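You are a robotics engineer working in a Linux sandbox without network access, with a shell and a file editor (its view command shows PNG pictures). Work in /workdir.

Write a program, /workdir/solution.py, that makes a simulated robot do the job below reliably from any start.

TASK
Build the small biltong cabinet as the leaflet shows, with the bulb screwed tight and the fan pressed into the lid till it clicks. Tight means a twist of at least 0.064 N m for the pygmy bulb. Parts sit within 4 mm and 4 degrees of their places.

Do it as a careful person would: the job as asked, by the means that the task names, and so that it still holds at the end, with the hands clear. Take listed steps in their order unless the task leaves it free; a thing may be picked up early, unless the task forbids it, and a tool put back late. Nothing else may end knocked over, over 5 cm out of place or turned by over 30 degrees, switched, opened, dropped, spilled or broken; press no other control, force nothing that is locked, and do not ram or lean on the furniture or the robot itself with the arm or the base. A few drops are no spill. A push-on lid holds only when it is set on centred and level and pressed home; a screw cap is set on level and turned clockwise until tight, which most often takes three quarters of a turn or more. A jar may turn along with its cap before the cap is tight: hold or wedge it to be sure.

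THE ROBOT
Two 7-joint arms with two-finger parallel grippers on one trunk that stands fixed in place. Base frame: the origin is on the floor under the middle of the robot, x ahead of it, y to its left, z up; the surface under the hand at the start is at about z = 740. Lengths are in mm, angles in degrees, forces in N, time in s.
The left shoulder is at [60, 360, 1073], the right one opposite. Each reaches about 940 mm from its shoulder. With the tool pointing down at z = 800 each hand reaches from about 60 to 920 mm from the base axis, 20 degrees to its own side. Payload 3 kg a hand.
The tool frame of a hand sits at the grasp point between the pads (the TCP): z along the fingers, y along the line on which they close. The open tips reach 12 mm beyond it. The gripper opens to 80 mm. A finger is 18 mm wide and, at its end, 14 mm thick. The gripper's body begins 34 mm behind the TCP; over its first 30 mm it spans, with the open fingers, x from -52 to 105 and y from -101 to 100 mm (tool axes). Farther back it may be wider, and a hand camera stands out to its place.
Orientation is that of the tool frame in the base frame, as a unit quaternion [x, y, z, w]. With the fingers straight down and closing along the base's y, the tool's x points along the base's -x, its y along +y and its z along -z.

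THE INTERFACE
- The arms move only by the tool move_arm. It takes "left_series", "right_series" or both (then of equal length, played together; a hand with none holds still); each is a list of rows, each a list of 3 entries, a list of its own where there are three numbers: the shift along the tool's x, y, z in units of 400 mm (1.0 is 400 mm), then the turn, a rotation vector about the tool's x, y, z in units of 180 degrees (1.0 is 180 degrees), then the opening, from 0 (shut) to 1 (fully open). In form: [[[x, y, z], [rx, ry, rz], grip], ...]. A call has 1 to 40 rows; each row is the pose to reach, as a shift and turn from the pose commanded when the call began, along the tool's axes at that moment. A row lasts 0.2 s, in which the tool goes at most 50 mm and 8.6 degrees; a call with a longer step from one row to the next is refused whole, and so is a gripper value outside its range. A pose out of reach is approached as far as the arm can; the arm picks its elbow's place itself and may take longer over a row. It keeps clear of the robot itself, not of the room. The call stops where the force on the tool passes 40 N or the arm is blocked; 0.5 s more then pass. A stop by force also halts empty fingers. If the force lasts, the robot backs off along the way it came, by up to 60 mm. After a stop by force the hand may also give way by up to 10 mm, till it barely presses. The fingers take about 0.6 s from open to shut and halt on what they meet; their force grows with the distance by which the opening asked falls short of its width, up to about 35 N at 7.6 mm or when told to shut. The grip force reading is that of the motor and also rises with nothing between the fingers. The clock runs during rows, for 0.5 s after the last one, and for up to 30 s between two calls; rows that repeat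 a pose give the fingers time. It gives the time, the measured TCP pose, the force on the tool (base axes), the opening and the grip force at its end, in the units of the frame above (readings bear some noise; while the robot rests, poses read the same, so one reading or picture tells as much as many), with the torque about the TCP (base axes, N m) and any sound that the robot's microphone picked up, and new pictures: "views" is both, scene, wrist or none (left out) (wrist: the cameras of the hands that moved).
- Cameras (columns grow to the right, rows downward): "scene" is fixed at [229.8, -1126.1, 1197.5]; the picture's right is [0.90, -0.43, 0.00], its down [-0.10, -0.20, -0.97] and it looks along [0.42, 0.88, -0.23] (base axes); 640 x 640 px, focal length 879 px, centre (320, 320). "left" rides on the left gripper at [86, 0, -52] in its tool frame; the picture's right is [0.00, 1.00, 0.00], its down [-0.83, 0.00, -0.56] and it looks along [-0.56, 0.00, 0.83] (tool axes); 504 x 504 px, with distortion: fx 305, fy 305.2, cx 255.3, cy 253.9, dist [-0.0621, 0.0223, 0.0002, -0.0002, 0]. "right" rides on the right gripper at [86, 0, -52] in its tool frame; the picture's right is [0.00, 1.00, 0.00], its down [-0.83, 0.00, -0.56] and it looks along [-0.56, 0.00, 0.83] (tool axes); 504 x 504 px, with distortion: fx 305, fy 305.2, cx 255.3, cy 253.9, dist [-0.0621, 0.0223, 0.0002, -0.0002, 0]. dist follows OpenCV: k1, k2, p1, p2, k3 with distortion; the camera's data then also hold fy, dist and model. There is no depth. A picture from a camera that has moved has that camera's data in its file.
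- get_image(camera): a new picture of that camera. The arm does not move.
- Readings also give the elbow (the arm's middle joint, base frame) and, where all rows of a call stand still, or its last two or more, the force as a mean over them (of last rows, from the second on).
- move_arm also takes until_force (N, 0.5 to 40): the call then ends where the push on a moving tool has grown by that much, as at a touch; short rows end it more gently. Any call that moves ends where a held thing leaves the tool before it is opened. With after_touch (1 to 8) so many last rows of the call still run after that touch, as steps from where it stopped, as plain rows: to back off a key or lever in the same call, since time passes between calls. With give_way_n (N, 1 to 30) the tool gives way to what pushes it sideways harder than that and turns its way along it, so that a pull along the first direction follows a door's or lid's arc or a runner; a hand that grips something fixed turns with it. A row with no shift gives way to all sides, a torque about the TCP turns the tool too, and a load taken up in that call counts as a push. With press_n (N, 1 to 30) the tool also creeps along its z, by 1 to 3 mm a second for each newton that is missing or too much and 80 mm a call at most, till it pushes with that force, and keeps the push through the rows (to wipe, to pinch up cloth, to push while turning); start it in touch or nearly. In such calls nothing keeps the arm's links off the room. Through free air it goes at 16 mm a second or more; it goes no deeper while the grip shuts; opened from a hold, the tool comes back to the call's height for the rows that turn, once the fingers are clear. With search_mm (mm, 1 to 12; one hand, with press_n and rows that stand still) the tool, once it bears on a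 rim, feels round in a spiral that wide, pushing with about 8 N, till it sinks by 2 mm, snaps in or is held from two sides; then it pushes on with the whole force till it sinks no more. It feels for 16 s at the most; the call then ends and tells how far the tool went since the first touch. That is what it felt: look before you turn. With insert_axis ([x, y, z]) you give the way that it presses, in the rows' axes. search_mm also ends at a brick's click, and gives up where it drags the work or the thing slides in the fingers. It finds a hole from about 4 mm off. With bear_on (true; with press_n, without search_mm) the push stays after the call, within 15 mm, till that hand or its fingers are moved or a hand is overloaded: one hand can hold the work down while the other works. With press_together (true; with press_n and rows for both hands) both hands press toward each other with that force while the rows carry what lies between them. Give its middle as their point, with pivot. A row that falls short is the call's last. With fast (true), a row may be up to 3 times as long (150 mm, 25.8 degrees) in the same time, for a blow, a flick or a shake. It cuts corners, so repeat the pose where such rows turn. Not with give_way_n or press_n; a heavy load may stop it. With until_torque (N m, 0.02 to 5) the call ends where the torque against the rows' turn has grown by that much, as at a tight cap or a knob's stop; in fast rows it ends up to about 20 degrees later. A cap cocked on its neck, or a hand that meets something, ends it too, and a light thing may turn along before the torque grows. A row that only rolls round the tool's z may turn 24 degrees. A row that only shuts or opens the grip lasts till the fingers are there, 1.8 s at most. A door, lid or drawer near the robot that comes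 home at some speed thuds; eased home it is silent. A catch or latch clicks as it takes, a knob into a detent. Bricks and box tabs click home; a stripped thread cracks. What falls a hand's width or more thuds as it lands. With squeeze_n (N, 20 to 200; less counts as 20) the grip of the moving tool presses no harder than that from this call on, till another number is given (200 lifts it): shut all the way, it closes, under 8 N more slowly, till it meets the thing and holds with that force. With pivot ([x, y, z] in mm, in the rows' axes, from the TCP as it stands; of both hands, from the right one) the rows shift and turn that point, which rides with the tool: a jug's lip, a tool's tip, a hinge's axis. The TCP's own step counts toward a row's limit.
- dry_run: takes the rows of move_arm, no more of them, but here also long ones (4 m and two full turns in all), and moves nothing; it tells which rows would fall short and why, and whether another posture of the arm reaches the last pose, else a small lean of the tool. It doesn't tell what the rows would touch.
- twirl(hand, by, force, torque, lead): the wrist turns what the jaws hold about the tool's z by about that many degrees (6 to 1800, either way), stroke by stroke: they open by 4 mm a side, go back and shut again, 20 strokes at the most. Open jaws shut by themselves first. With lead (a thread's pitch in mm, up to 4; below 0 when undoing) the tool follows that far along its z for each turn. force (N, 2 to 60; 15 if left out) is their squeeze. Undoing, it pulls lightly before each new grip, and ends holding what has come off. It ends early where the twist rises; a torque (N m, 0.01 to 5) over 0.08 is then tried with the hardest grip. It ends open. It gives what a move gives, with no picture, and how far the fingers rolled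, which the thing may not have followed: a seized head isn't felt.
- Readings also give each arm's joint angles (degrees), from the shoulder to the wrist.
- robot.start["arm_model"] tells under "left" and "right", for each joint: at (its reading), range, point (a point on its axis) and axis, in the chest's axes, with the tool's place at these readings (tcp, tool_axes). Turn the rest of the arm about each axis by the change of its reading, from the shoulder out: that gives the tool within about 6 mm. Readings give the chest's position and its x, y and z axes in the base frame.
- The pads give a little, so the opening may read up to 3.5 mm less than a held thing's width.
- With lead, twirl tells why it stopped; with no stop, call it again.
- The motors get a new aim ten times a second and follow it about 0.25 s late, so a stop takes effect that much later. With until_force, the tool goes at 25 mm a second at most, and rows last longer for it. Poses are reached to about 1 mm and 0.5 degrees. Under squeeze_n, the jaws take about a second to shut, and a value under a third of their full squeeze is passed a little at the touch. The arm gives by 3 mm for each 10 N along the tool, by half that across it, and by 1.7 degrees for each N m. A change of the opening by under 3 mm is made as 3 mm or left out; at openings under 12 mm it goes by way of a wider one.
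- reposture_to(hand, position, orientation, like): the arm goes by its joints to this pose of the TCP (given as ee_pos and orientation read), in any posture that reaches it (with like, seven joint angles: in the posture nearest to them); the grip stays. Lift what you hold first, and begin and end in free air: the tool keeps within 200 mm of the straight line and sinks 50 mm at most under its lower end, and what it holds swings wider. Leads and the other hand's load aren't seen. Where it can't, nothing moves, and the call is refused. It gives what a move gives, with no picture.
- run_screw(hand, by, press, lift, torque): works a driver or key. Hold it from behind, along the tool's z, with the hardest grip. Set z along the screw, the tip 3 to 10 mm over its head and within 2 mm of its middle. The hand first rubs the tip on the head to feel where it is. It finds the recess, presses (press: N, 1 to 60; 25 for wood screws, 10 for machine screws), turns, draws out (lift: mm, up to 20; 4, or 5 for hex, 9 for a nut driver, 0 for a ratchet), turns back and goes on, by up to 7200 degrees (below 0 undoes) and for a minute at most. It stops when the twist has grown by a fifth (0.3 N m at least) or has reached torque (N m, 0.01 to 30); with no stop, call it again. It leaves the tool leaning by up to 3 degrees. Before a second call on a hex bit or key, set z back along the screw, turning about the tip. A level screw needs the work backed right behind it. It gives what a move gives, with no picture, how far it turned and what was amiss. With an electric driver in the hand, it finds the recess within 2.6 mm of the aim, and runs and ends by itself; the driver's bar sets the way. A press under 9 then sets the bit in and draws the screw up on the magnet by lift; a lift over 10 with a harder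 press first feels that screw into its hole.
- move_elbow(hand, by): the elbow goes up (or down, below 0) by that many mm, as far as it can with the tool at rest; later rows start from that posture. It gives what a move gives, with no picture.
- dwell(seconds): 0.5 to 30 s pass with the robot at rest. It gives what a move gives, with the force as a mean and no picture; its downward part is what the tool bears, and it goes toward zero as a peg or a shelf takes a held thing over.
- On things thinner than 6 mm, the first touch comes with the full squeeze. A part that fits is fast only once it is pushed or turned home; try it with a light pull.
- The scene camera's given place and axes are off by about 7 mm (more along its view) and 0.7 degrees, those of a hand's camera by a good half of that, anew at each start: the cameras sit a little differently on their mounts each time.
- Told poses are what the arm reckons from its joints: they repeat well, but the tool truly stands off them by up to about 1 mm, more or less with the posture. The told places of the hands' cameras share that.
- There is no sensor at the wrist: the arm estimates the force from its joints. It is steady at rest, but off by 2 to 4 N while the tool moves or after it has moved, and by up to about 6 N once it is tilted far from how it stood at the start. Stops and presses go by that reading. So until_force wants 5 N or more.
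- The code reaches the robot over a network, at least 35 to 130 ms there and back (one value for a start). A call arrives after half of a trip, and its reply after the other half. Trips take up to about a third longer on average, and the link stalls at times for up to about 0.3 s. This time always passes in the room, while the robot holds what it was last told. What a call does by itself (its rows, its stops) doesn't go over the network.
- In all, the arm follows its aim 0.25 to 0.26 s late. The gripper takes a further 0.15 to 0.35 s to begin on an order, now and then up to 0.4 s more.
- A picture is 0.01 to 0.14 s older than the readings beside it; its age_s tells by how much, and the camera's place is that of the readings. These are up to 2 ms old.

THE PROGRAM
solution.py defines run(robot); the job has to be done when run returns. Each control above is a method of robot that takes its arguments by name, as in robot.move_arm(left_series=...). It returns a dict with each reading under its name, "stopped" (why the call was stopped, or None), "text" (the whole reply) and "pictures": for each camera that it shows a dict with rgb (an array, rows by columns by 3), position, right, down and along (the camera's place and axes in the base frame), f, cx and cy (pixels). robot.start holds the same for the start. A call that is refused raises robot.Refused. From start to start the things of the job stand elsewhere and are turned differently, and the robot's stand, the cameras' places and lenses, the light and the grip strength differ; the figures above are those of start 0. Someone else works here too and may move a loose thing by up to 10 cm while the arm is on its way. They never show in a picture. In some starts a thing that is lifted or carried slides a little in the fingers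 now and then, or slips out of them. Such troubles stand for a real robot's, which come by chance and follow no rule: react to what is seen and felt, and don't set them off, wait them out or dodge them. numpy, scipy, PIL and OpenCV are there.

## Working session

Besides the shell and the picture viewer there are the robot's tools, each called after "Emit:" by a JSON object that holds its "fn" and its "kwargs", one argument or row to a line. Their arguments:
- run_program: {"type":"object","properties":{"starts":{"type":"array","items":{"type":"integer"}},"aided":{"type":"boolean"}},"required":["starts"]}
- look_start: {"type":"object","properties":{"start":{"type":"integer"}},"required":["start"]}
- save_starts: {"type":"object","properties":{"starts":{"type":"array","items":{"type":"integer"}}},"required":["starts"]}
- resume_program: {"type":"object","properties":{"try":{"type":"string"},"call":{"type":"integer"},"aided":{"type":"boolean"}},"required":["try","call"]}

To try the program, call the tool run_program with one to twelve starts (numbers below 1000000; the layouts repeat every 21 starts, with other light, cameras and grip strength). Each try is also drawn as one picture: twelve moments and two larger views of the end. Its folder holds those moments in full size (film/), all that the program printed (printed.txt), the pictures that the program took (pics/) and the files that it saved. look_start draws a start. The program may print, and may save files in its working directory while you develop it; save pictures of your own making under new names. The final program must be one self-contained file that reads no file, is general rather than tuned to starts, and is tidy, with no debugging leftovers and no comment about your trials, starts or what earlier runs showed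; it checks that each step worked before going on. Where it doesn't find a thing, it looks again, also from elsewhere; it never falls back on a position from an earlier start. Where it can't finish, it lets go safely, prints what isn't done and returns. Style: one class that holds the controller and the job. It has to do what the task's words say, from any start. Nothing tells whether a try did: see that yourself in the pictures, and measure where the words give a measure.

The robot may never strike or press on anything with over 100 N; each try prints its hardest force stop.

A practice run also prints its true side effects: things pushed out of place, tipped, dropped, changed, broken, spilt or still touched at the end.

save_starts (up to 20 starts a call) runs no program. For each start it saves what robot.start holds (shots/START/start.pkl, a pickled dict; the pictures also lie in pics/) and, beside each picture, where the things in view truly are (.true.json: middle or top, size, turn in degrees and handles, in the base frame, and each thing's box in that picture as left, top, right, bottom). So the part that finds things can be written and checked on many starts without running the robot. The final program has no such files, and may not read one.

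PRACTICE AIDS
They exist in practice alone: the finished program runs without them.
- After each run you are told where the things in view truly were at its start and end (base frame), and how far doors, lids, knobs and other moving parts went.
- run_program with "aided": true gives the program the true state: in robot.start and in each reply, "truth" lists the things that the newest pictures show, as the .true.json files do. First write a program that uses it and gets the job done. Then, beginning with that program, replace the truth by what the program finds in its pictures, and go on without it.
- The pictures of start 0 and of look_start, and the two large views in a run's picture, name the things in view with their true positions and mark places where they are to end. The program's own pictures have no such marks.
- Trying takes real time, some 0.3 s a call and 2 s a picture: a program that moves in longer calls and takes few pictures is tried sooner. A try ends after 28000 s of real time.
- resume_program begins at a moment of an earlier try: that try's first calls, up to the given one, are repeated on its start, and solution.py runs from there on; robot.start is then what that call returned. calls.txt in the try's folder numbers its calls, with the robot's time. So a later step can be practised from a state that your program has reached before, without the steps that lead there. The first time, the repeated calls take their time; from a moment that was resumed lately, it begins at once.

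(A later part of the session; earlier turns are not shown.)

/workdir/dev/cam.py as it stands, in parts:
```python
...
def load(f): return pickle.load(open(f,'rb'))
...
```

View /tmp/m.png

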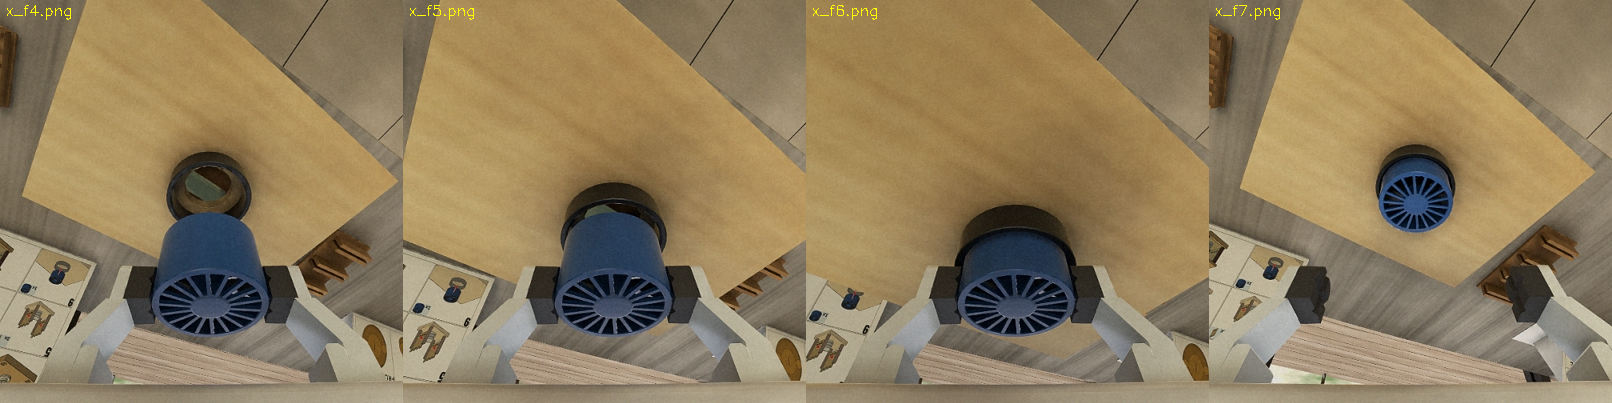

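```bash
cd /workdir; ls shots/3 shots/3/pics; python - <<'EOF'
import sys; sys.path.insert(0,'dev')
import pickle,json,glob; from vis import *
np.set_printoptions(precision=2,suppress=True,linewidth=200)
SH={'left':np.array([60,360]),'right':np.array([60,-360])}
for s in range(20):
    T={}
    for f in glob.glob(f'shots/{s}/pics/*.true.json'):
        j=json.load(open(f)); j=j if isinstance(j,list) else j.get('things',j)
        for t in j: T[t['name']]=t
    o=[]
    for n in ('cabinet base','slotted drip shield','blue fan','cabinet lid'):
        c=T[n]['centre'] if n in T else [0,0,0]
        o.append(f"{n.split()[-1]} {c[0]:.0f},{c[1]:.0f} L{np.linalg.norm(c[:2]-SH['left']):.0f} R{np.linalg.norm(c[:2]-SH['right']):.0f}")
    print(s,' | '.join(o))
print(T['slotted drip shield'],T['pygmy bulb'],T['blue fan'])
EOF
```

```text
shots/3:
pics
start.pkl

shots/3/pics:
000_left.json
000_left.png
000_left.true.json
000_right.json
000_right.png
000_right.true.json
000_scene.json
000_scene.png
000_scene.true.json
0 base 822,193 L780 R942 | shield 867,5 L882 R886 | fan 746,-2 L776 R774 | lid 883,-187 L988 R841
1 base 742,207 L699 R887 | shield 891,120 L865 R960 | fan 746,22 L765 R785 | lid 848,-145 L936 R817
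2 base 754,204 L711 R894 | shield 854,9 L868 R876 | fan 772,42 L780 R818 | lid 857,-169 L957 R820
3 base 787,185 L748 R909 | shield 837,5 L854 R858 | fan 741,17 L763 R778 | lid 854,-158 L948 R819
4 base 764,183 L726 R889 | shield 885,15 L894 R906 | fan 737,28 L754 R780 | lid 856,-172 L957 R818
5 base 821,187 L780 R937 | shield 844,19 L855 R871 | fan 747,11 L771 R781 | lid 863,-152 L952 R830
6 base 794,180 L756 R911 | shield 873,-29 L901 R878 | fan 789,-23 L823 R803 | lid 856,-198 L972 R812
7 base 812,190 L771 R932 | shield 860,-17 L884 R870 | fan 645,109 L637 R750 | lid 876,-179 L978 R836
8 base 768,183 L730 R892 | shield 868,5 L883 R887 | fan 772,9 L794 R802 | lid 860,-155 L951 R826
9 base 734,173 L699 R859 | shield 885,-17 L907 R893 | fan 790,21 L805 R823 | lid 867,-204 L985 R822
10 base 807,194 L765 R930 | shield 882,6 L895 R900 | fan 782,-12 L812 R801 | lid 852,-184 L961 R811
11 base 755,180 L718 R880 | shield 855,15 L867 R879 | fan 745,20 L765 R783 | lid 874,-147 L959 R841
12 base 745,184 L707 R875 | shield 908,104 L886 R967 | fan 745,-5 L776 R772 | lid 859,-187 L968 R818
13 base 774,182 L736 R896 | shield 850,17 L861 R875 | fan 757,22 L775 R795 | lid 855,-148 L943 R823
14 base 754,186 L715 R883 | shield 847,-9 L869 R862 | fan 765,16 L784 R799 | lid 868,-186 L975 R827
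15 base 796,172 L760 R908 | shield 834,13 L848 R859 | fan 654,108 L645 R756 | lid 849,-161 L945 R814
16 base 811,188 L770 R930 | shield 854,-2 L873 R871 | fan 641,77 L646 R727 | lid 889,-180 L989 R848
17 base 804,187 L764 R923 | shield 877,-25 L903 R883 | fan 753,11 L776 R786 | lid 853,-198 L970 R809
18 base 794,185 L755 R914 | shield 837,-25 L867 R846 | fan 759,13 L780 R792 | lid 846,-191 L960 R804
19 base 773,202 L730 R908 | shield 867,39 L868 R900 | fan 735,11 L760 R770 | lid 843,-142 L930 R813
{'name': 'slotted drip shield', 'centre': [867.0, 39.0, 778.0], 'size': [56.0, 56.0, 77.0], 'yaw': -94.0, 'tilt': 0, 'foot_top_z': [740.0, 817.0], 'box': [9, 323, 65, 377]} {'name': 'pygmy bulb', 'centre': [670.0, 15.0, 771.0], 'size': [27.0, 27.0, 55.0], 'yaw': -90.0, 'tilt': 0, 'foot_top_z': [744.0, 799.0]} {'name': 'blue fan', 'centre': [735.0, 11.0, 756.0], 'size': [46.0, 46.0, 32.0], 'yaw': -111.0, 'tilt': 0, 'foot_top_z': [740.0, 772.0], 'box': [-3, 268, 17, 303]}
```

```bash
cd /workdir; ls; ls dev runs; cat dev/explib.py; cat dev/fitlib.py
```

```text
dev
pics
runs
shots
solution.py
start0
tools_list.py
dev:
__pycache__
cam.py
e1.py
e10.py
e11.py
e12.py
e13.py
e14.py
e15.py
e2.py
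e3.py
e4.py
e5.py
e6.py
e7.py
e8.py
e9.py
explib.py
fitlib.py
mont.py
vis.py

runs:
002_start0
003_start0
004_start0
005_start0
006_start0
007_start0
008_start0
009_start0
010_start0
011_start0
012_start0
013_start0
014_start0
015_start0
016_start0
017_start0
018_start0
019_start0
020_start0
import numpy as np, cv2, pickle, json
from scipy.spatial.transform import Rotation as Rot, Slerp

DOWN = np.diag([-1.0, 1.0, -1.0])
def rz(a): return Rot.from_euler('z', a, degrees=True).as_matrix()
def ry(a): return Rot.from_euler('y', a, degrees=True).as_matrix()
def rx(a): return Rot.from_euler('x', a, degrees=True).as_matrix()
def down(yaw=0.0, pitch=0.0, roll=0.0):
    """pitch>0: fingers point forward"""
    return rz(yaw) @ ry(-pitch) @ rx(roll) @ DOWN
CAM_OFF = np.array([86.0, 0, -52.0])
CAM_AL = np.array([-0.56, 0, 0.83]); CAM_AL /= np.linalg.norm(CAM_AL)

class X:
    def __init__(s, robot):
        s.r = robot; s.last = robot.start; s.n = 0
        s.grip = {h: min(1, s.last[h+'_gripper_width']/80) for h in ('left','right')}
        s.cmd = {}
        for h in ('left','right'): s.sync(h)
    def pose(s, h):
        return np.array(s.last[h+'_ee_pos'], float), Rot.from_quat(s.last[h+'_orientation']).as_matrix()
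    def sync(s, h): s.cmd[h] = s.pose(h)
    def rows(s, h, p, R, grip=None, step=45, ang=8, hold=0):
        p0, R0 = s.cmd[h]
        g = s.grip[h] if grip is None else grip
        d = R0.T @ (np.array(p, float) - p0); rv = Rot.from_matrix(R0.T @ R).as_rotvec()
        n = max(1, int(np.ceil(max(np.linalg.norm(d)/step, np.degrees(np.linalg.norm(rv))/ang))))
        rows = [[(d*k/n/400).tolist(), (rv*k/n/np.pi).tolist(), float(g)] for k in range(1, n+1)]
        return rows + [rows[-1]]*hold
    def go(s, h, p=None, R=None, grip=None, step=45, ang=8, hold=0, say=True, **kw):
        p = s.cmd[h][0] if p is None else np.array(p, float)
        R = s.cmd[h][1] if R is None else R
        while True:
            rows = s.rows(h, p, R, grip, step, ang, hold)
            part = rows[:40]
            s.last = s.r.move_arm(**{h+'_series': part}, **kw)
            if grip is not None: s.grip[h] = grip
            p0, R0 = s.cmd[h]
            s.cmd[h] = (p0 + R0 @ np.array(part[-1][0])*400, R0 @ Rot.from_rotvec(np.array(part[-1][1])*np.pi).as_matrix())
            pm, Rm = s.pose(h)
            err = pm - s.cmd[h][0]; ae = np.degrees(Rot.from_matrix(Rm @ s.cmd[h][1].T).as_rotvec())
            if say: print(h, 't', s.last['t'], 'at', pm, 'err', err.round(1), ae.round(2), 'F', s.last[h+'_ft_force'], 'T', s.last[h+'_ft_torque'], 'w', s.last[h+'_gripper_width'], s.last[h+'_finger_force'], 'q', s.last[h+'_joint angles'], 'STOP' if s.last['stopped'] else '', s.last['stopped'] or '')
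            if s.last['stopped'] or np.linalg.norm(err) > 5 or kw:
                s.sync(h); break
            if len(rows) <= 40: break
        return s.last
    def snap(s, cam, name):
        r = s.r.get_image(camera=cam)
        pic = dict(r['pictures'][cam]); pic['truth'] = r.get('truth')
        pic['reply'] = {k: v for k, v in r.items() if k not in ('pictures',)}
        pickle.dump(pic, open(f'x_{name}.pkl', 'wb'))
        cv2.imwrite(f'x_{name}.png', pic['rgb'][:, :, ::-1])
        return pic
    def look(s, h, target, dist, R, name):
        p = np.array(target, float) - R @ (CAM_AL*dist + CAM_OFF)
        s.go(h, p, R)
        return s.snap(h, name)
    def tr(s, name, k=0, cam='scene'):
        r = s.r.get_image(camera=cam)
        s.truth = r['truth']
        l = [t for t in r['truth'] if t['name']==name]
        print('TRUTH', [(t['name'], t['centre'], t['yaw'], t['tilt'], t['foot_top_z']) for t in l])
        return l[k] if l else None
    def F(s, h):
        r = s.r.dwell(seconds=0.5); s.last = r
        print('   F', r[h+'_ft_force'], r[h+'_ft_torque'], r[h+'_ee_pos'], r[h+'_gripper_width'])
        return np.array(r[h+'_ft_force'])
    def extra(s):
        for l in s.last['text'].split('\n'):
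            k = l.split(':')[0]
            if not any(k.startswith(a) for a in ('t','left_','right_','chest')) or k.startswith(('tw','tu','th','to')): print('   TXT', l)
    def fine(s, h, p, R, tol=0.25, n=5):
        for k in range(n):
            s.sync(h); pm, Rm = s.pose(h)
            e = np.array(p)-pm; a = np.degrees(Rot.from_matrix(R@Rm.T).magnitude())
            print('   fine', e.round(2), round(a,2))
            if np.abs(e).max() < tol and a < 0.2: break
            s.go(h, p, R, say=False)
        s.sync(h)
    def rel(s, h, d, **kw):
        s.sync(h)
        return s.go(h, s.cmd[h][0]+np.array(d,float), **kw)
SH = {'left': np.array([60,360,1073.]), 'right': np.array([60,-360,1073.])}
def stretch(h, p, R):
    c = np.array(p,float) - 207*R[:,2] - SH[h]; a = c@R[:,2]
    return np.hypot(a, np.linalg.norm(c-a*R[:,2])-88)
def radial(h,p): return np.degrees(np.arctan2(p[1]-SH[h][1], p[0]-SH[h][0]))
def lean(h, p, yaw, lim=700, mx=50):
    for t in range(0,mx+1):
        if stretch(h,p,down(yaw,t))<lim: return t
    return mx
import sys; sys.path.insert(0,'/workdir/dev')
import fitlib as FL
MOUNT={'left':np.array([-2.26,-1.03,0.8,-0.25,0.21,-0.17]),'right':np.array([-0.21,2.2,-2.5,-0.26,0.18,0.2])}
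BASE=np.concatenate([FL.rect(a*60,b*85,10.5,10.5,0,-1,2) for a in(1,-1) for b in(1,-1)]+[FL.rect(0,0,81,106,0,1,8,4)])
def place(M,x): return M@FL.rv([0,0,x[3]]).T+x[:3]
def fitbase(pic,h,x0):
    v=FL.corrected(FL.mkview(pic),MOUNT[h])
    y,r,ok,sd=FL.fit([v.rgb@np.float32([0.8,0.5,-0.5])],lambda y:[FL.project(v,place(BASE,y))],x0,[5,5,.001,3],(8,4,2,2))
    print('   base',y.round(2),np.median(np.abs(r[ok])).round(2),ok.mean().round(2)); return y
FLIP=rz(180)

import vis
np.set_printoptions(precision=2,suppress=True)
def mv(x,h,ds,**kw):
    """rows: cumulative world shifts from the commanded pose"""
    R=x.pose(h)[1]
    rows=[[(R.T@np.array(d,float)/400).tolist(),[0,0,0],x.grip[h]] for d in ds]
    x.last=x.r.move_arm(**{h+'_series':rows},**kw); x.sync(h); return x.last
def to(x,h,p,R=None,**kw):
    x.sync(h); kw.setdefault('say',False); kw.setdefault('step',40); return x.go(h,p,R,**kw)
def truth(x,*names,cam='scene'):
    r = x.r.get_image(camera=cam)
    for t in r['truth']:
        if any(n in t['name'] for n in names): print('   T', t['name'], t['centre'], t['yaw'], t['tilt'], t['foot_top_z'])
def keep(r,h,name):
    pic=dict(r['pictures'][h]); pic['truth']=r.get('truth'); pic['reply']={k:v for k,v in r.items() if k!='pictures'}
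    pickle.dump(pic, open(f'x_{name}.pkl', 'wb')); cv2.imwrite(f'x_{name}.png', pic['rgb'][:, :, ::-1]); return pic
def cyc(x,h,d,w=(0,0,0),zs=(5,8,6,4,2,0),**kw):
    """shift d, world rotation vector w (deg), ending with a descent"""
    R=x.pose(h)[1]
    rows=[[(R.T@(np.array(d,float)+[0,0,z])/400).tolist(),(R.T@np.array(w,float)/180).tolist(),x.grip[h]] for z in zs]
    x.last=x.r.move_arm(**{h+'_series':rows},**kw); x.sync(h); return x.last
import numpy as np, cv2
from types import SimpleNamespace as NS
from scipy.spatial.transform import Rotation as Rot
from scipy.ndimage import map_coordinates
def rv(v): return Rot.from_rotvec(v, degrees=True).as_matrix()
def mkview(p):
    A=np.array([p['right'],p['down'],p['along']],float).T
    u,_,vt=np.linalg.svd(A)
    return NS(rgb=p['rgb'].astype(np.float32),p=np.array(p['position'],float),R=u@vt,f=np.array([p['f'],p.get('fy',p['f'])]),c=np.array([p['cx'],p['cy']]),dist=np.array(p.get('dist',[0]*5),float))
def corrected(v,m):
    return NS(**{**v.__dict__,'p':v.p+v.R@m[:3],'R':v.R@rv(m[3:])})
def project(v,X):
    c=(np.asarray(X,float)-v.p)@v.R
    z=np.maximum(c[...,2],1.0); x,y=c[...,0]/z,c[...,1]/z; k1,k2,p1,p2,k3=v.dist; r2=np.minimum(x*x+y*y,3)
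    g=1+r2*(k1+r2*(k2+r2*k3))
    return np.stack([x*g+2*p1*x*y+p2*(r2+2*x*x), y*g+p1*(r2+2*y*y)+2*p2*x*y],-1)*v.f+v.c
def seg(a,b,inside,step=3.0,trim=2.0):
    a,b=np.array(a,float),np.array(b,float); L=np.linalg.norm(b-a); t=(b-a)/L
    s=np.linspace(trim,L-trim,max(2,int((L-2*trim)/step)+1))
    P=a+s[:,None]*t
    return np.stack([P,P+0.5*t,P+0.5*np.array(inside,float)],1)
def rect(cx,cy,hx,hy,z,sign=1,step=3.0,trim=2.0):
    c=[(cx-hx,cy-hy),(cx+hx,cy-hy),(cx+hx,cy+hy),(cx-hx,cy+hy)]; ins=[(0,1),(-1,0),(0,-1),(1,0)]
    return np.concatenate([seg((*c[i],z),(*c[(i+1)%4],z),(sign*ins[i][0],sign*ins[i][1],0),step,trim) for i in range(4)])
def find(img,uv3,w):
    uv=uv3[:,0]; t=uv3[:,1]-uv; t/=np.linalg.norm(t,axis=1,keepdims=True)+1e-9
    n=np.stack([-t[:,1],t[:,0]],1); n*=np.sign(((uv3[:,2]-uv)*n).sum(1))[:,None]
    s=np.arange(-w-1.5,w+1.51,0.5)
    pts=uv[:,None,None]+s[None,:,None,None]*n[:,None,None]+np.array([-1,0,1.])[None,None,:,None]*t[:,None,None]
    prof=map_coordinates(img,[pts[...,1],pts[...,0]],order=1,mode='nearest').mean(2)
    g=(prof[:,4:]+prof[:,3:-1]-prof[:,1:-3]-prof[:,:-4])/2; s=s[2:-2]
    k=np.argmax(g[:,1:-1],1)+1; i=np.arange(len(k))
    a,b,c=g[i,k-1],g[i,k],g[i,k+1]
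    d=s[k]+0.25*(a-c)/np.minimum(a-2*b+c,-1e-6)
    ok=(b>=a)&(b>=c)&(b>6)&(uv.min(1)>4)&(uv.max(1)<img.shape[0]-5)
    return uv+d[:,None]*n,n,ok,b
def fit(imgs,model,x0,sig,wins=(12,6,3,2)):
    x=np.array(x0,float); sig=np.array(sig,float)
    for w in wins:
        F=[find(im,u,w) for im,u in zip(imgs,model(x))]
        T,N,ok=(np.concatenate([f[i] for f in F]) for i in range(3))
        res=lambda x:((np.concatenate([u[:,0] for u in model(x)])-T)*N).sum(1)
        r=res(x); J=np.stack([(res(x+e)-r)/0.01 for e in np.eye(len(x))*0.01],1)
        dx=np.zeros_like(x)
        for sc in np.geomspace(w,max(0.3,w/8),6):
            W=ok/(1+((r+J@dx)/sc)**2)**2/ (0.5**2)
            H=J.T@(J*W[:,None])+np.diag(1/sig**2)
            dx=-np.linalg.solve(H,J.T@(W*r)+(x-x0)/sig**2)
        x=x+dx
    r=res(x); return x,r,ok,np.sqrt(np.diag(np.linalg.inv(H)))
```

```bash
cd /workdir; cat dev/vis.py; cat dev/cam.py; cat dev/mont.py
```

```text
import numpy as np, cv2
from types import SimpleNamespace as NS
from scipy.spatial.transform import Rotation as Rot
from scipy.ndimage import map_coordinates
from fitlib import rv, mkview, corrected, project, seg, rect
MOUNT={'left':np.array([-2.26,-1.03,0.8,-0.25,0.21,-0.17]),'right':np.array([-0.21,2.2,-2.5,-0.26,0.18,0.2])}
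TOLD={'left':np.array([86.45,-1.0,-52.65]),'right':np.array([86.45,-1.6,-53.2])}
_t=np.radians(34.2)
CAMR=np.array([[0,1,0],[-np.cos(_t),0,-np.sin(_t)],[-np.sin(_t),0,np.cos(_t)]]).T
def view(pic,h):
    v=mkview(pic); Rt=v.R@CAMR.T; pt=v.p-Rt@TOLD[h]
    v=corrected(v,MOUNT[h]); v.tp,v.tR=pt,Rt
    return v
def findc(rgb,uv3,w):
    """colour edge: contrast between the two sides, any polarity"""
    uv=uv3[:,0]; t=uv3[:,1]-uv; t/=np.linalg.norm(t,axis=1,keepdims=True)+1e-9
    n=np.stack([-t[:,1],t[:,0]],1)
    s=np.arange(-w-1.5,w+1.51,0.5)
    pts=uv[:,None,None]+s[None,:,None,None]*n[:,None,None]+np.array([-1,0,1.])[None,None,:,None]*t[:,None,None]
    prof=np.stack([map_coordinates(rgb[...,c],[pts[...,1],pts[...,0]],order=1,mode='nearest').mean(2) for c in range(3)],-1)
    g=np.linalg.norm((prof[:,4:]+prof[:,3:-1]-prof[:,1:-3]-prof[:,:-4])/2,axis=-1); s=s[2:-2]
    k=np.argmax(g[:,1:-1],1)+1; i=np.arange(len(k))
    a,b,c=g[i,k-1],g[i,k],g[i,k+1]
    d=s[k]+0.25*(a-c)/np.minimum(a-2*b+c,-1e-6)
    ok=(b>=a)&(b>=c)&(b>8)&(uv.min(1)>4)&(uv.max(1)<rgb.shape[0]-5)
    return uv+d[:,None]*n,n,ok,b
def fitg(finder,model,x0,sig,wins):
    x0=np.array(x0,float); x=x0.copy(); sig=np.array(sig,float)
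    for w in wins:
        T,N,ok,_=finder(model(x),w)
        res=lambda x:((model(x)[:,0]-T)*N).sum(1)
        r=res(x); J=np.stack([(res(x+e)-r)/0.01 for e in np.eye(len(x))*0.01],1)
        dx=np.zeros_like(x)
        for sc in np.geomspace(w,max(0.4,w/8),6):
            W=ok/(1+((r+J@dx)/sc)**2)**2/(0.5**2)
            H=J.T@(J*W[:,None])+np.diag(1/sig**2)
            dx=-np.linalg.solve(H,J.T@(W*r)+(x-x0)/sig**2)
        x=x+dx
    return x,res(x),ok,np.sqrt(np.diag(np.linalg.inv(H)))
def blocked(eye,P,c,R,half):
    o=(eye-c)@R; d=(P-eye)@R; d=np.where(np.abs(d)<1e-9,1e-9,d)
    a,b=(-half-o)/d,(half-o)/d
    t0=np.minimum(a,b).max(-1); t1=np.maximum(a,b).min(-1)
    return (t0<t1)&(t0<1)&(t1>0)
# post in the tool frame: origin at the top face's middle, z down to the foot
POST=np.concatenate([seg((10,s*10,0),(10,s*10,195),(0,-s,0),5,4) for s in(1,-1)]+
   [seg((10,s*2.5,0),(10,s*2.5,195),(0,s,0),5,8) for s in(1,-1)]+
   [seg((10,s*2.5,z),(10,s*10,z),(0,0,1 if z==0 else -1),0.6,1.5) for s in(1,-1) for z in(0,195)])
def heldpose(v,x,o):
    R=v.tR@rv(x[3:]); return v.tp+v.tR@x[:3]+R@o,R
def fitpost(v,x0=np.zeros(6),top=22.5):
    o=np.array([0,0,-top])
    def model(x):
        p,R=heldpose(v,x,o); return project(v,POST@R.T+p)
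    import fitlib
    red=300*(v.rgb[...,0]-v.rgb[...,1])/(v.rgb[...,0]+v.rgb[...,1]+30)
    x,r,ok,sd=fitg(lambda u,w:fitlib.find(red,u,w) if w>1.2 else findc(v.rgb,u,w),model,x0,[3,2,3,.7,2,.7],(6,3,1,1))
    p,R=heldpose(v,x,o)
    return NS(x=x,r=r,ok=ok,sd=sd,top=p,R=R,foot=p+R[:,2]*195,uv=model(x)[:,0])
BASE=np.concatenate([rect(a*60,b*85,10.5,10.5,0,-1,1.5) for a in(1,-1) for b in(1,-1)]+[rect(0,0,81,106,0,1,6,4)])
def place(M,x): return M@rv([0,0,x[3]]).T+x[:3]
def fitb(v,x0,boxes=(),sig=(3,3,.01,1)):
    import fitlib
    P=place(BASE,np.array(x0,float)); keep=project(v,P[:,0])[:,1]<335
    for c,R,half in list(boxes)+[(np.array([x0[0],x0[1],815]),np.eye(3),np.array([29,29,40.]))]: keep&=~blocked(v.p,P[:,0],c,R,half)
    ch=v.rgb@np.float32([0.8,0.5,-0.5])
    x,r,ok,sd=fitg(lambda u,w:fitlib.find(ch,u,w),lambda x:project(v,place(BASE[keep],x)),x0,sig,(4,3,2,2))
    return NS(x=x,r=r,ok=ok,sd=sd,uv=project(v,place(BASE[keep],x))[:,0])
def footgap(v,b,k):
    q=fitpost(v)
    B=fitb(v,b,[(q.top+q.R[:,2]*97.5,q.R,np.array([11.5,11.5,99.]))])
    S=place(np.array([k[0]*60,k[1]*85,0.]),B.x)
    return q,B,q.foot-S
def outline(pts,z,step,trim):
    out=[]
    for a,b in zip(pts,pts[1:]+pts[:1]):
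        t=np.subtract(b,a); t=t/np.linalg.norm(t)
        out.append(seg((*a,z),(*b,z),(-t[1],t[0],0),step,trim))
    return np.concatenate(out)
_q=[(10,-2.5),(4,-2.5),(4,2.5),(10,2.5),(10,10)]
TOP=outline([tuple(rv([0,0,90*k])[:2,:2]@np.array(p,float)) for k in range(4) for p in _q],0,1.0,1.2)
def fittop(v,x0,boxes=()):
    x0=np.array(x0,float); P=place(TOP,x0); keep=project(v,P[:,0])[:,1]<345
    for c,R,half in boxes: keep&=~blocked(v.p,P[:,0],c,R,half)
    if keep.sum()<20: return None
    x,r,ok,sd=fitg(lambda u,w:findc(v.rgb,u,w),lambda x:project(v,place(TOP[keep],x)),x0,[2,2,.01,1],(3,2,1.5,1))
    return NS(x=x,r=r,ok=ok,sd=sd,uv=project(v,place(TOP[keep],x))[:,0])
def panelmodel(w):
    return np.concatenate([seg((w,s*2,0),(w,s*2,168),(0,-s,0),4,3) for s in(1,)]+[seg((w,-2,z),(w,2,z),(0,0,1 if z==0 else -1),0.25,1.0) for z in(0,168)])
def fitpanel(v,w,off,top=22.5,x0=np.zeros(6)):
    M=panelmodel(w); o=np.array([-off,0,-top])
    def model(x):
        p,R=heldpose(v,x,o); return project(v,M@R.T+p)
    x,r,ok,sd=fitg(lambda u,w:findc(v.rgb,u,w),model,x0,[2,.3,.5,.1,1,.1],(6,3,2,1.5,1))
    p,R=heldpose(v,x,o)
    return NS(x=x,r=r,ok=ok,sd=sd,top=p,R=R,foot=p+R[:,2]*168,uv=model(x)[:,0])
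def show(v,uvs,crops,out,s=480):
    ims=[]
    for (x,y,r) in crops:
        x,y=int(x),int(y); x=min(max(x,r),504-r); y=min(max(y,r),504-r); k=s/(2*r)
        im=cv2.resize((255*(v.rgb[y-r:y+r,x-r:x+r]/255)**0.7).astype(np.uint8),(s,s),interpolation=cv2.INTER_CUBIC)
        for uv in uvs:
            for u in uv: cv2.circle(im,(int((u[0]-x+r+.5)*k),int((u[1]-y+r+.5)*k)),1,(0,255,0),-1)
        ims.append(im)
    im=np.hstack(ims)
    if out: cv2.imwrite(out,im[:,:,::-1])
    return im
import numpy as np, cv2, pickle
def load(f): return pickle.load(open(f,'rb'))
def K(p): return np.array([[p['f'],0,p['cx']],[0,p.get('fy',p['f']),p['cy']],[0,0,1.]])
def D(p): return np.array(p.get('dist',[0,0,0,0,0]),float)
def Rc(p): return np.array([p['right'],p['down'],p['along']],float)
def proj(p,X):
    X=np.atleast_2d(np.array(X,float)); c=(X-p['position'])@Rc(p).T
    x,y=c[:,0]/c[:,2],c[:,1]/c[:,2]; k1,k2,p1,p2,k3=D(p); r2=x*x+y*y
    g=1+k1*r2+k2*r2*r2+k3*r2**3
    xd=x*g+2*p1*x*y+p2*(r2+2*x*x); yd=y*g+p1*(r2+2*y*y)+2*p2*x*y
    return np.stack([p['f']*xd+p['cx'],p.get('fy',p['f'])*yd+p['cy']],1)
def ray(p,uv):
    n=cv2.undistortPoints(np.array(uv,float).reshape(-1,1,2),K(p),D(p)).reshape(-1,2)
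    return np.c_[n,np.ones(len(n))]@Rc(p)
def onz(p,uv,z):
    d=ray(p,uv); return p['position']+d*((z-p['position'][2])/d[:,2:3])
def ortho(p,o,u,v,nu,nv,res):
    """plane centred at o, image right=u, image down=v"""
    a=(np.arange(nu)-(nu-1)/2)*res; b=(np.arange(nv)-(nv-1)/2)*res
    X=np.array(o,float)+a[None,:,None]*np.array(u,float)+b[:,None,None]*np.array(v,float)
    uv=proj(p,X.reshape(-1,3)).reshape(nv,nu,2).astype(np.float32)
    return cv2.remap(p['rgb'],uv[...,0],uv[...,1],cv2.INTER_CUBIC)
def grid(im,res,step=10,lab=20):
    im=im.copy(); h,w=im.shape[:2]; ov=im.copy()
    for k in range(-100,101):
        x=int(round((w-1)/2+k*step/res)); y=int(round((h-1)/2+k*step/res))
        if 0<=x<w:
            cv2.line(ov,(x,0),(x,h),(0,255,0),1)
            if (k*step)%lab==0: cv2.putText(im,str(k*step),(x+2,12),0,0.4,(255,255,0),1);cv2.putText(ov,str(k*step),(x+2,12),0,0.4,(255,255,0),1)
        if 0<=y<h:
            cv2.line(ov,(0,y),(w,y),(0,255,0),1)
            if (k*step)%lab==0: cv2.putText(im,str(k*step),(2,y-2),0,0.4,(255,255,0),1);cv2.putText(ov,str(k*step),(2,y-2),0,0.4,(255,255,0),1)
    return cv2.addWeighted(im,0.75,ov,0.25,0)
def save(f,im): cv2.imwrite(f,im[:,:,::-1])
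import fitlib as FL
MOUNT={'left':np.array([-2.26,-1.03,0.8,-0.25,0.21,-0.17]),'right':np.array([-0.21,2.2,-2.5,-0.26,0.18,0.2])}
def cal(f,h):
    p=load(f); v=FL.corrected(FL.mkview(p),MOUNT[h]); p=dict(p)
    p['position']=v.p; p['right'],p['down'],p['along']=v.R.T
    return p
def gam(im,g=0.6): return (255*(im/255.)**g).astype(np.uint8)
import cv2,numpy as np,sys
# usage: mont.py out scale cols files...
out,sc,cols=sys.argv[1],float(sys.argv[2]),int(sys.argv[3])
ims=[]
for f in sys.argv[4:]:
    i=cv2.imread(f)
    if i.shape[0]==640 and any(cv2.imread(g).shape[0]==504 for g in sys.argv[4:]): i=cv2.resize(i,(504,504),interpolation=cv2.INTER_AREA)
    i=cv2.resize(i,None,fx=sc,fy=sc,interpolation=cv2.INTER_CUBIC)
    cv2.putText(i,f.split('/')[-1],(5,15),0,0.5,(0,255,255),1)
    ims.append(i)
while len(ims)%cols: ims.append(np.zeros_like(ims[0]))
cv2.imwrite(out,np.vstack([np.hstack(ims[i:i+cols]) for i in range(0,len(ims),cols)]))
```

View /workdir/start0/pics/000_scene.png

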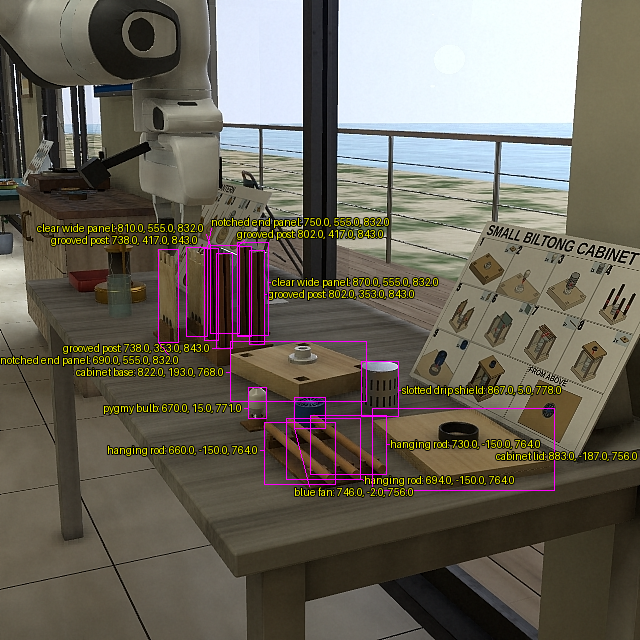

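```bash
cd /workdir/dev; for f in e4 e5 e6 e7 e8 e9; do echo "#### $f"; cat $f.py; done
```

```text
#### e4
def run(robot):
    x = X(robot); x.grip['right']=0
    x.last = robot.twirl(hand='right', by=280, force=15, torque=0.03, lead=2.8); x.extra(); x.tr('pygmy bulb', cam='right')
    for tq in (0.03,0.04,0.05,0.064,0.08,0.1,0.12,0.15,0.2,0.3,0.5):
        print('torque',tq)
        x.last = robot.twirl(hand='right', by=90, force=15, torque=tq, lead=2.8); print('   ',x.last['t'],x.last['text'].split('chest axes')[1].split('\n')[2:]); x.tr('pygmy bulb', cam='right')
        print([(t['centre'],t['yaw']) for t in x.truth if t['name']=='cabinet base'])
#### e5
def run(robot):
    x = X(robot); h='right'
    x.rel(h,[0,0,80],grip=1)
    x.go(h,[650,0,950],down(20))
    c=np.array(x.tr('slotted drip shield')['centre']); x.tr('cabinet base')
    x.look(h,c,200,down(24,10),'sh0')
    x.look(h,c,200,down(24,25),'sh1')
    x.go(h,[700,-50,950],down(24,0))
    x.go(h,[700,-50,950],down(110,0)); x.go(h,[700,-50,950],down(204,0))
    x.snap(h,'fl0')
    for k in range(3):
        a=radial(h,c); p=np.array([c[0],c[1],803.]); t=lean(h,p,a,712,45); R=down(a,t)@FLIP; print('pitch',t)
        x.go(h,p+[0,0,90],R); x.snap(h,'sh2')
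        x.go(h,p+[0,0,35],R); x.snap(h,'sh3')
        x.go(h,p,R,step=10,until_force=8); x.snap(h,'sh4'); x.snap('scene','s4')
        c2=np.array(x.tr('slotted drip shield',cam=h)['centre'])
        if np.linalg.norm(c2-c)<2: break
        x.go(h,p+[0,0,60],R); c=c2
    x.go(h,grip=0,hold=4,squeeze_n=20); x.F(h)
    x.rel(h,[0,0,10],step=3); x.F(h); x.snap(h,'sh5'); x.tr('slotted drip shield',cam=h)
    x.rel(h,[-30,-10,100]); x.snap(h,'sh6')
    R=rz(45-a)@R
    x.go(h,[611,170,925],R); x.snap(h,'sh7'); x.snap('scene','s7'); x.tr('slotted drip shield',cam=h)
#### e6
def run(robot):
    x = X(robot); h='right'; x.grip[h]=0
    x.F(h)
    R=x.pose(h)[1]
    b=fitbase(x.snap(h,'b'),h,[611,170,774.3,-5])
    for off in ([0,0],[1.5,0],[0,-2.5],[-3.5,0],[0,0]):
        print('OFFSET',off)
        x.sync(h); x.go(h,[b[0]+off[0],b[1]+off[1],865],R,step=15); x.sync(h); x.go(h,[b[0]+off[0],b[1]+off[1],855],R,step=3)
        x.rel(h,[0,0,-25],step=1.5,until_force=6); x.F(h); x.tr('slotted drip shield',cam=h)
    x.last = robot.move_arm(right_series=[[[0,0,0],[0,0,0],0]]*4, press_n=12, insert_axis=(R.T@[0,0,-1]).tolist()); x.extra(); x.F(h); x.tr('slotted drip shield',cam=h)
    x.sync(h); x.go(h,grip=1,hold=2); x.rel(h,[0,0,100]); x.tr('slotted drip shield',cam=h)
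    x.go(h,[550,-50,1000],down(110)); x.go(h,[550,-150,1000],down(10))
    x.look(h,[700,-150,765],170,down(0,-25),'rod0')
    x.look(h,[700,-150,765],170,down(90,10),'rod1')
    x.look(h,[746,0,765],130,down(20,-10),'fan0')
    x.look(h,[746,0,755],150,down(20,30),'fan1')
    x.go(h,[700,-150,950],down(10))
    x.look(h,[883,-187,765],200,down(10,10),'lid0')
    x.look(h,[883,-187,765],150,down(10,10),'lid1')
    x.go(h,[450,-350,1050],down(0))
    h='left'
    x.go(h,[600,385,1050],down(0))
    x.look(h,[738,385,941],130,down(0,-15),'po0')
    x.look(h,[738,385,941],160,down(0,0),'po1')
    x.look(h,[770,385,850],300,down(0,10),'po2')
    x.go(h,[600,500,1050],down(0))
    x.look(h,[690,555,850],230,down(0,30),'pa0')
    x.go(h,[600,500,1050],down(0))
    x.look(h,[750,555,916],180,down(0,0),'pa1')
    x.look(h,[750,555,916],220,down(-90,0),'pa2')
    x.look(h,[780,555,916],220,down(-60,10),'pa3')
    x.go(h,[650,400,1050],down(0))
#### e7
def posts(x):
    r = x.r.get_image(camera='scene')
    for t in r['truth']:
        if 'post' in t['name'] or 'base' in t['name'] or 'panel' in t['name']: print('   T', t['name'], t['centre'], t['yaw'], t['tilt'], t['foot_top_z'])
def run(robot):
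    x = X(robot); h='left'
    x.F(h)
    pic=x.look(h,[611,170,775],260,down(-20,-20),'b0')
    b=fitbase(pic,h,[611,170,774.3,-5])
    print(pic['truth'][0].keys())
    x.go(h,[650,350,1050],down(0))
    socks=[place(np.array([[a*60,c*85,0.]]),b)[0] for a,c in ((1,-1),(-1,-1),(1,1),(-1,1))]
    for k,(P,off) in enumerate((((738,353),(0,0)),((738,417),(2,-1)))):
        x.go(h,[P[0],P[1],990],down(0),grip=0.55); x.fine(h,[P[0],P[1],960],down(0))
        x.go(h,[P[0],P[1],918],down(0),step=15); x.snap(h,f'pre{k}')
        x.go(h,grip=0,hold=3,squeeze_n=200); x.F(h)
        x.rel(h,[0,0,50],step=10); x.F(h); x.snap(h,f'held{k}')
        x.rel(h,[0,0,80])
        S=socks[k]+[off[0],off[1],0]; R=down(b[3])
        x.go(h,[S[0],S[1],1048],R)
        x.go(h,[S[0],S[1],775+172+8],R,step=25); x.fine(h,[S[0],S[1],775+172+8],R)
        x.snap(h,f'over{k}'); posts(x); print('SOCK',socks[k]); x.F(h)
        x.rel(h,[0,0,-35],step=1.5,until_force=6); x.F(h); posts(x)
        x.last=robot.move_arm(left_series=[[[0,0,0],[0,0,0],0]]*4,press_n=20,search_mm=5); x.extra(); x.F(h); posts(x)
        x.snap(h,f'in{k}')
        x.sync(h); x.go(h,grip=0.55,hold=3); posts(x); x.rel(h,[0,0,100]); posts(x)
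        x.snap(h,f'out{k}')
#### e8
import vis
np.set_printoptions(precision=2,suppress=True)
def mv(x,h,ds,R=None,**kw):
    """rows: cumulative world shifts from the commanded pose"""
    R=x.pose(h)[1]
    rows=[[(R.T@np.array(d,float)/400).tolist(),[0,0,0],x.grip[h]] for d in ds]
    x.last=x.r.move_arm(**{h+'_series':rows},**kw); return x.last
def run(robot):
    x = X(robot); h='left'; x.grip[h]=0
    b=[610.04,169.49,774.3,-5.44]
    def gap(r):
        v=vis.view(r['pictures'][h],h); q,B,g=vis.footgap(v,b,(1,-1))
        print('   gap',g,'inhand',q.x,'tcp',v.tp,'F',r[h+'_ft_force'],r[h+'_ft_torque'],'t',r['t']); return g
    g=gap(mv(x,h,[[0,0,3],[0,0,0],[0,0,-3],[0,0,-5]],views='wrist'))
    for want in ([0,0],[0,0],[0.4,0],[0.8,0],[1.2,0],[-0.4,0],[-0.8,0],[-1.2,0],[0,0.4],[0,0.8],[0,1.2],[0,-0.4],[0,-0.8],[0,-1.2],[0,0]):
        print('WANT',want)
        d=np.r_[np.array(want)-g[:2],2.0-g[2]]
        g=gap(mv(x,h,[d+[0,0,z] for z in (6,10,7,4,2,0)],views='wrist'))
        g=gap(mv(x,h,[[0,0,-z] for z in (1.5,3,4,4)],views='wrist'))
        mv(x,h,[[0,0,z] for z in (2,4)]); g=g*[1,1,0]+[0,0,2]
    # lag test
    x.sync(h); x.go(h,x.cmd[h][0]+[0,0,100]); x.F(h); x.go(h,x.cmd[h][0]+[75,330,0]); x.F(h); x.go(h,x.cmd[h][0]+[-75,-330,0]); x.F(h)
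#### e9
def run(robot):
    x = X(robot); h='left'; x.grip[h]=0
    b=np.array([610.04,169.49,774.3,-5.44]); R=down(b[3])
    for n,(P,k) in enumerate(((None,(1,-1)),((738,417),(-1,-1)),((802,353),(1,1)),((802,417),(-1,1)))):
        S=place(np.array([k[0]*60,k[1]*85,0.]),b)
        if P:
            to(x,h,[P[0],P[1],1030],down(0),grip=0.55); to(x,h,[P[0],P[1],965],down(0),step=25)
            to(x,h,[P[0],P[1],918.5],down(0),step=15); to(x,h,None,grip=0,hold=2)
            mv(x,h,[[0,0,z] for z in (8,20,40,70,110,150,190,212)]); print(x.last[h+'_ee_pos'])
            to(x,h,[S[0],S[1],1130],R); to(x,h,[S[0],S[1],985],R)
        to(x,h,[S[0],S[1],962],R,step=6)
        r=mv(x,h,[[0,0,z] for z in (6,10,7,4,2,0)],views='wrist')
        for t in range(5):
            v=vis.view(keep(r,h,f'p{n}_{t}'),h); q,B,g=vis.footgap(v,b,k); print(n,'gap',g,q.x,B.x)
            d=-g; d[2]=0
            r=mv(x,h,[d+[0,0,z] for z in (6,10,6,2,-2,-6,-9,-g[2]+1,-g[2]-1,-g[2]-3,-g[2]-3.5)])
            z=r[h+'_ee_pos'][2]; print('   depth',v.tp[2]-z-g[2],r[h+'_ft_force'])
            if v.tp[2]-z-g[2]>2: break
            r=mv(x,h,[[0,0,z] for z in (8,16,24,28,24,21,18)],views='wrist')
        r=mv(x,h,[[0,0,-z] for z in np.arange(2,28,2)],until_force=7); print('   seat',r[h+'_ee_pos'],r[h+'_ft_force'],r['stopped'])
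        to(x,h,None,grip=0.5,hold=2); mv(x,h,[[0,0,z] for z in (10,25,50,80,100)])
    truth(x,'post','base')
    x.look(h,[610,170,945],230,down(0,-20),'tops0')
    x.look(h,[610,170,945],230,down(-90,-20),'tops1')
    to(x,h,[650,400,1050],down(0))
    x.look(h,[750,555,916],150,down(90,-10),'rack0')
    to(x,h,[690,539.5,1000],down(90),grip=0.4); to(x,h,[690,539.5,940],down(90),step=25); x.snap(h,'prepanel')
    to(x,h,[690,539.5,894],down(90),step=15,say=True); x.snap(h,'prepanel1'); to(x,h,None,grip=0,hold=2,say=True)
    mv(x,h,[[0,0,z] for z in (8,20,40,70,110,150,190,216)]); x.snap(h,'panel0'); x.F(h); truth(x,'panel')
    C=place(np.array([-15.5,-85,0.]),b)
    to(x,h,[C[0],C[1],1110],R,say=True); to(x,h,[C[0],C[1],1103],R,say=True); x.snap(h,'panel1'); truth(x,'panel')
```

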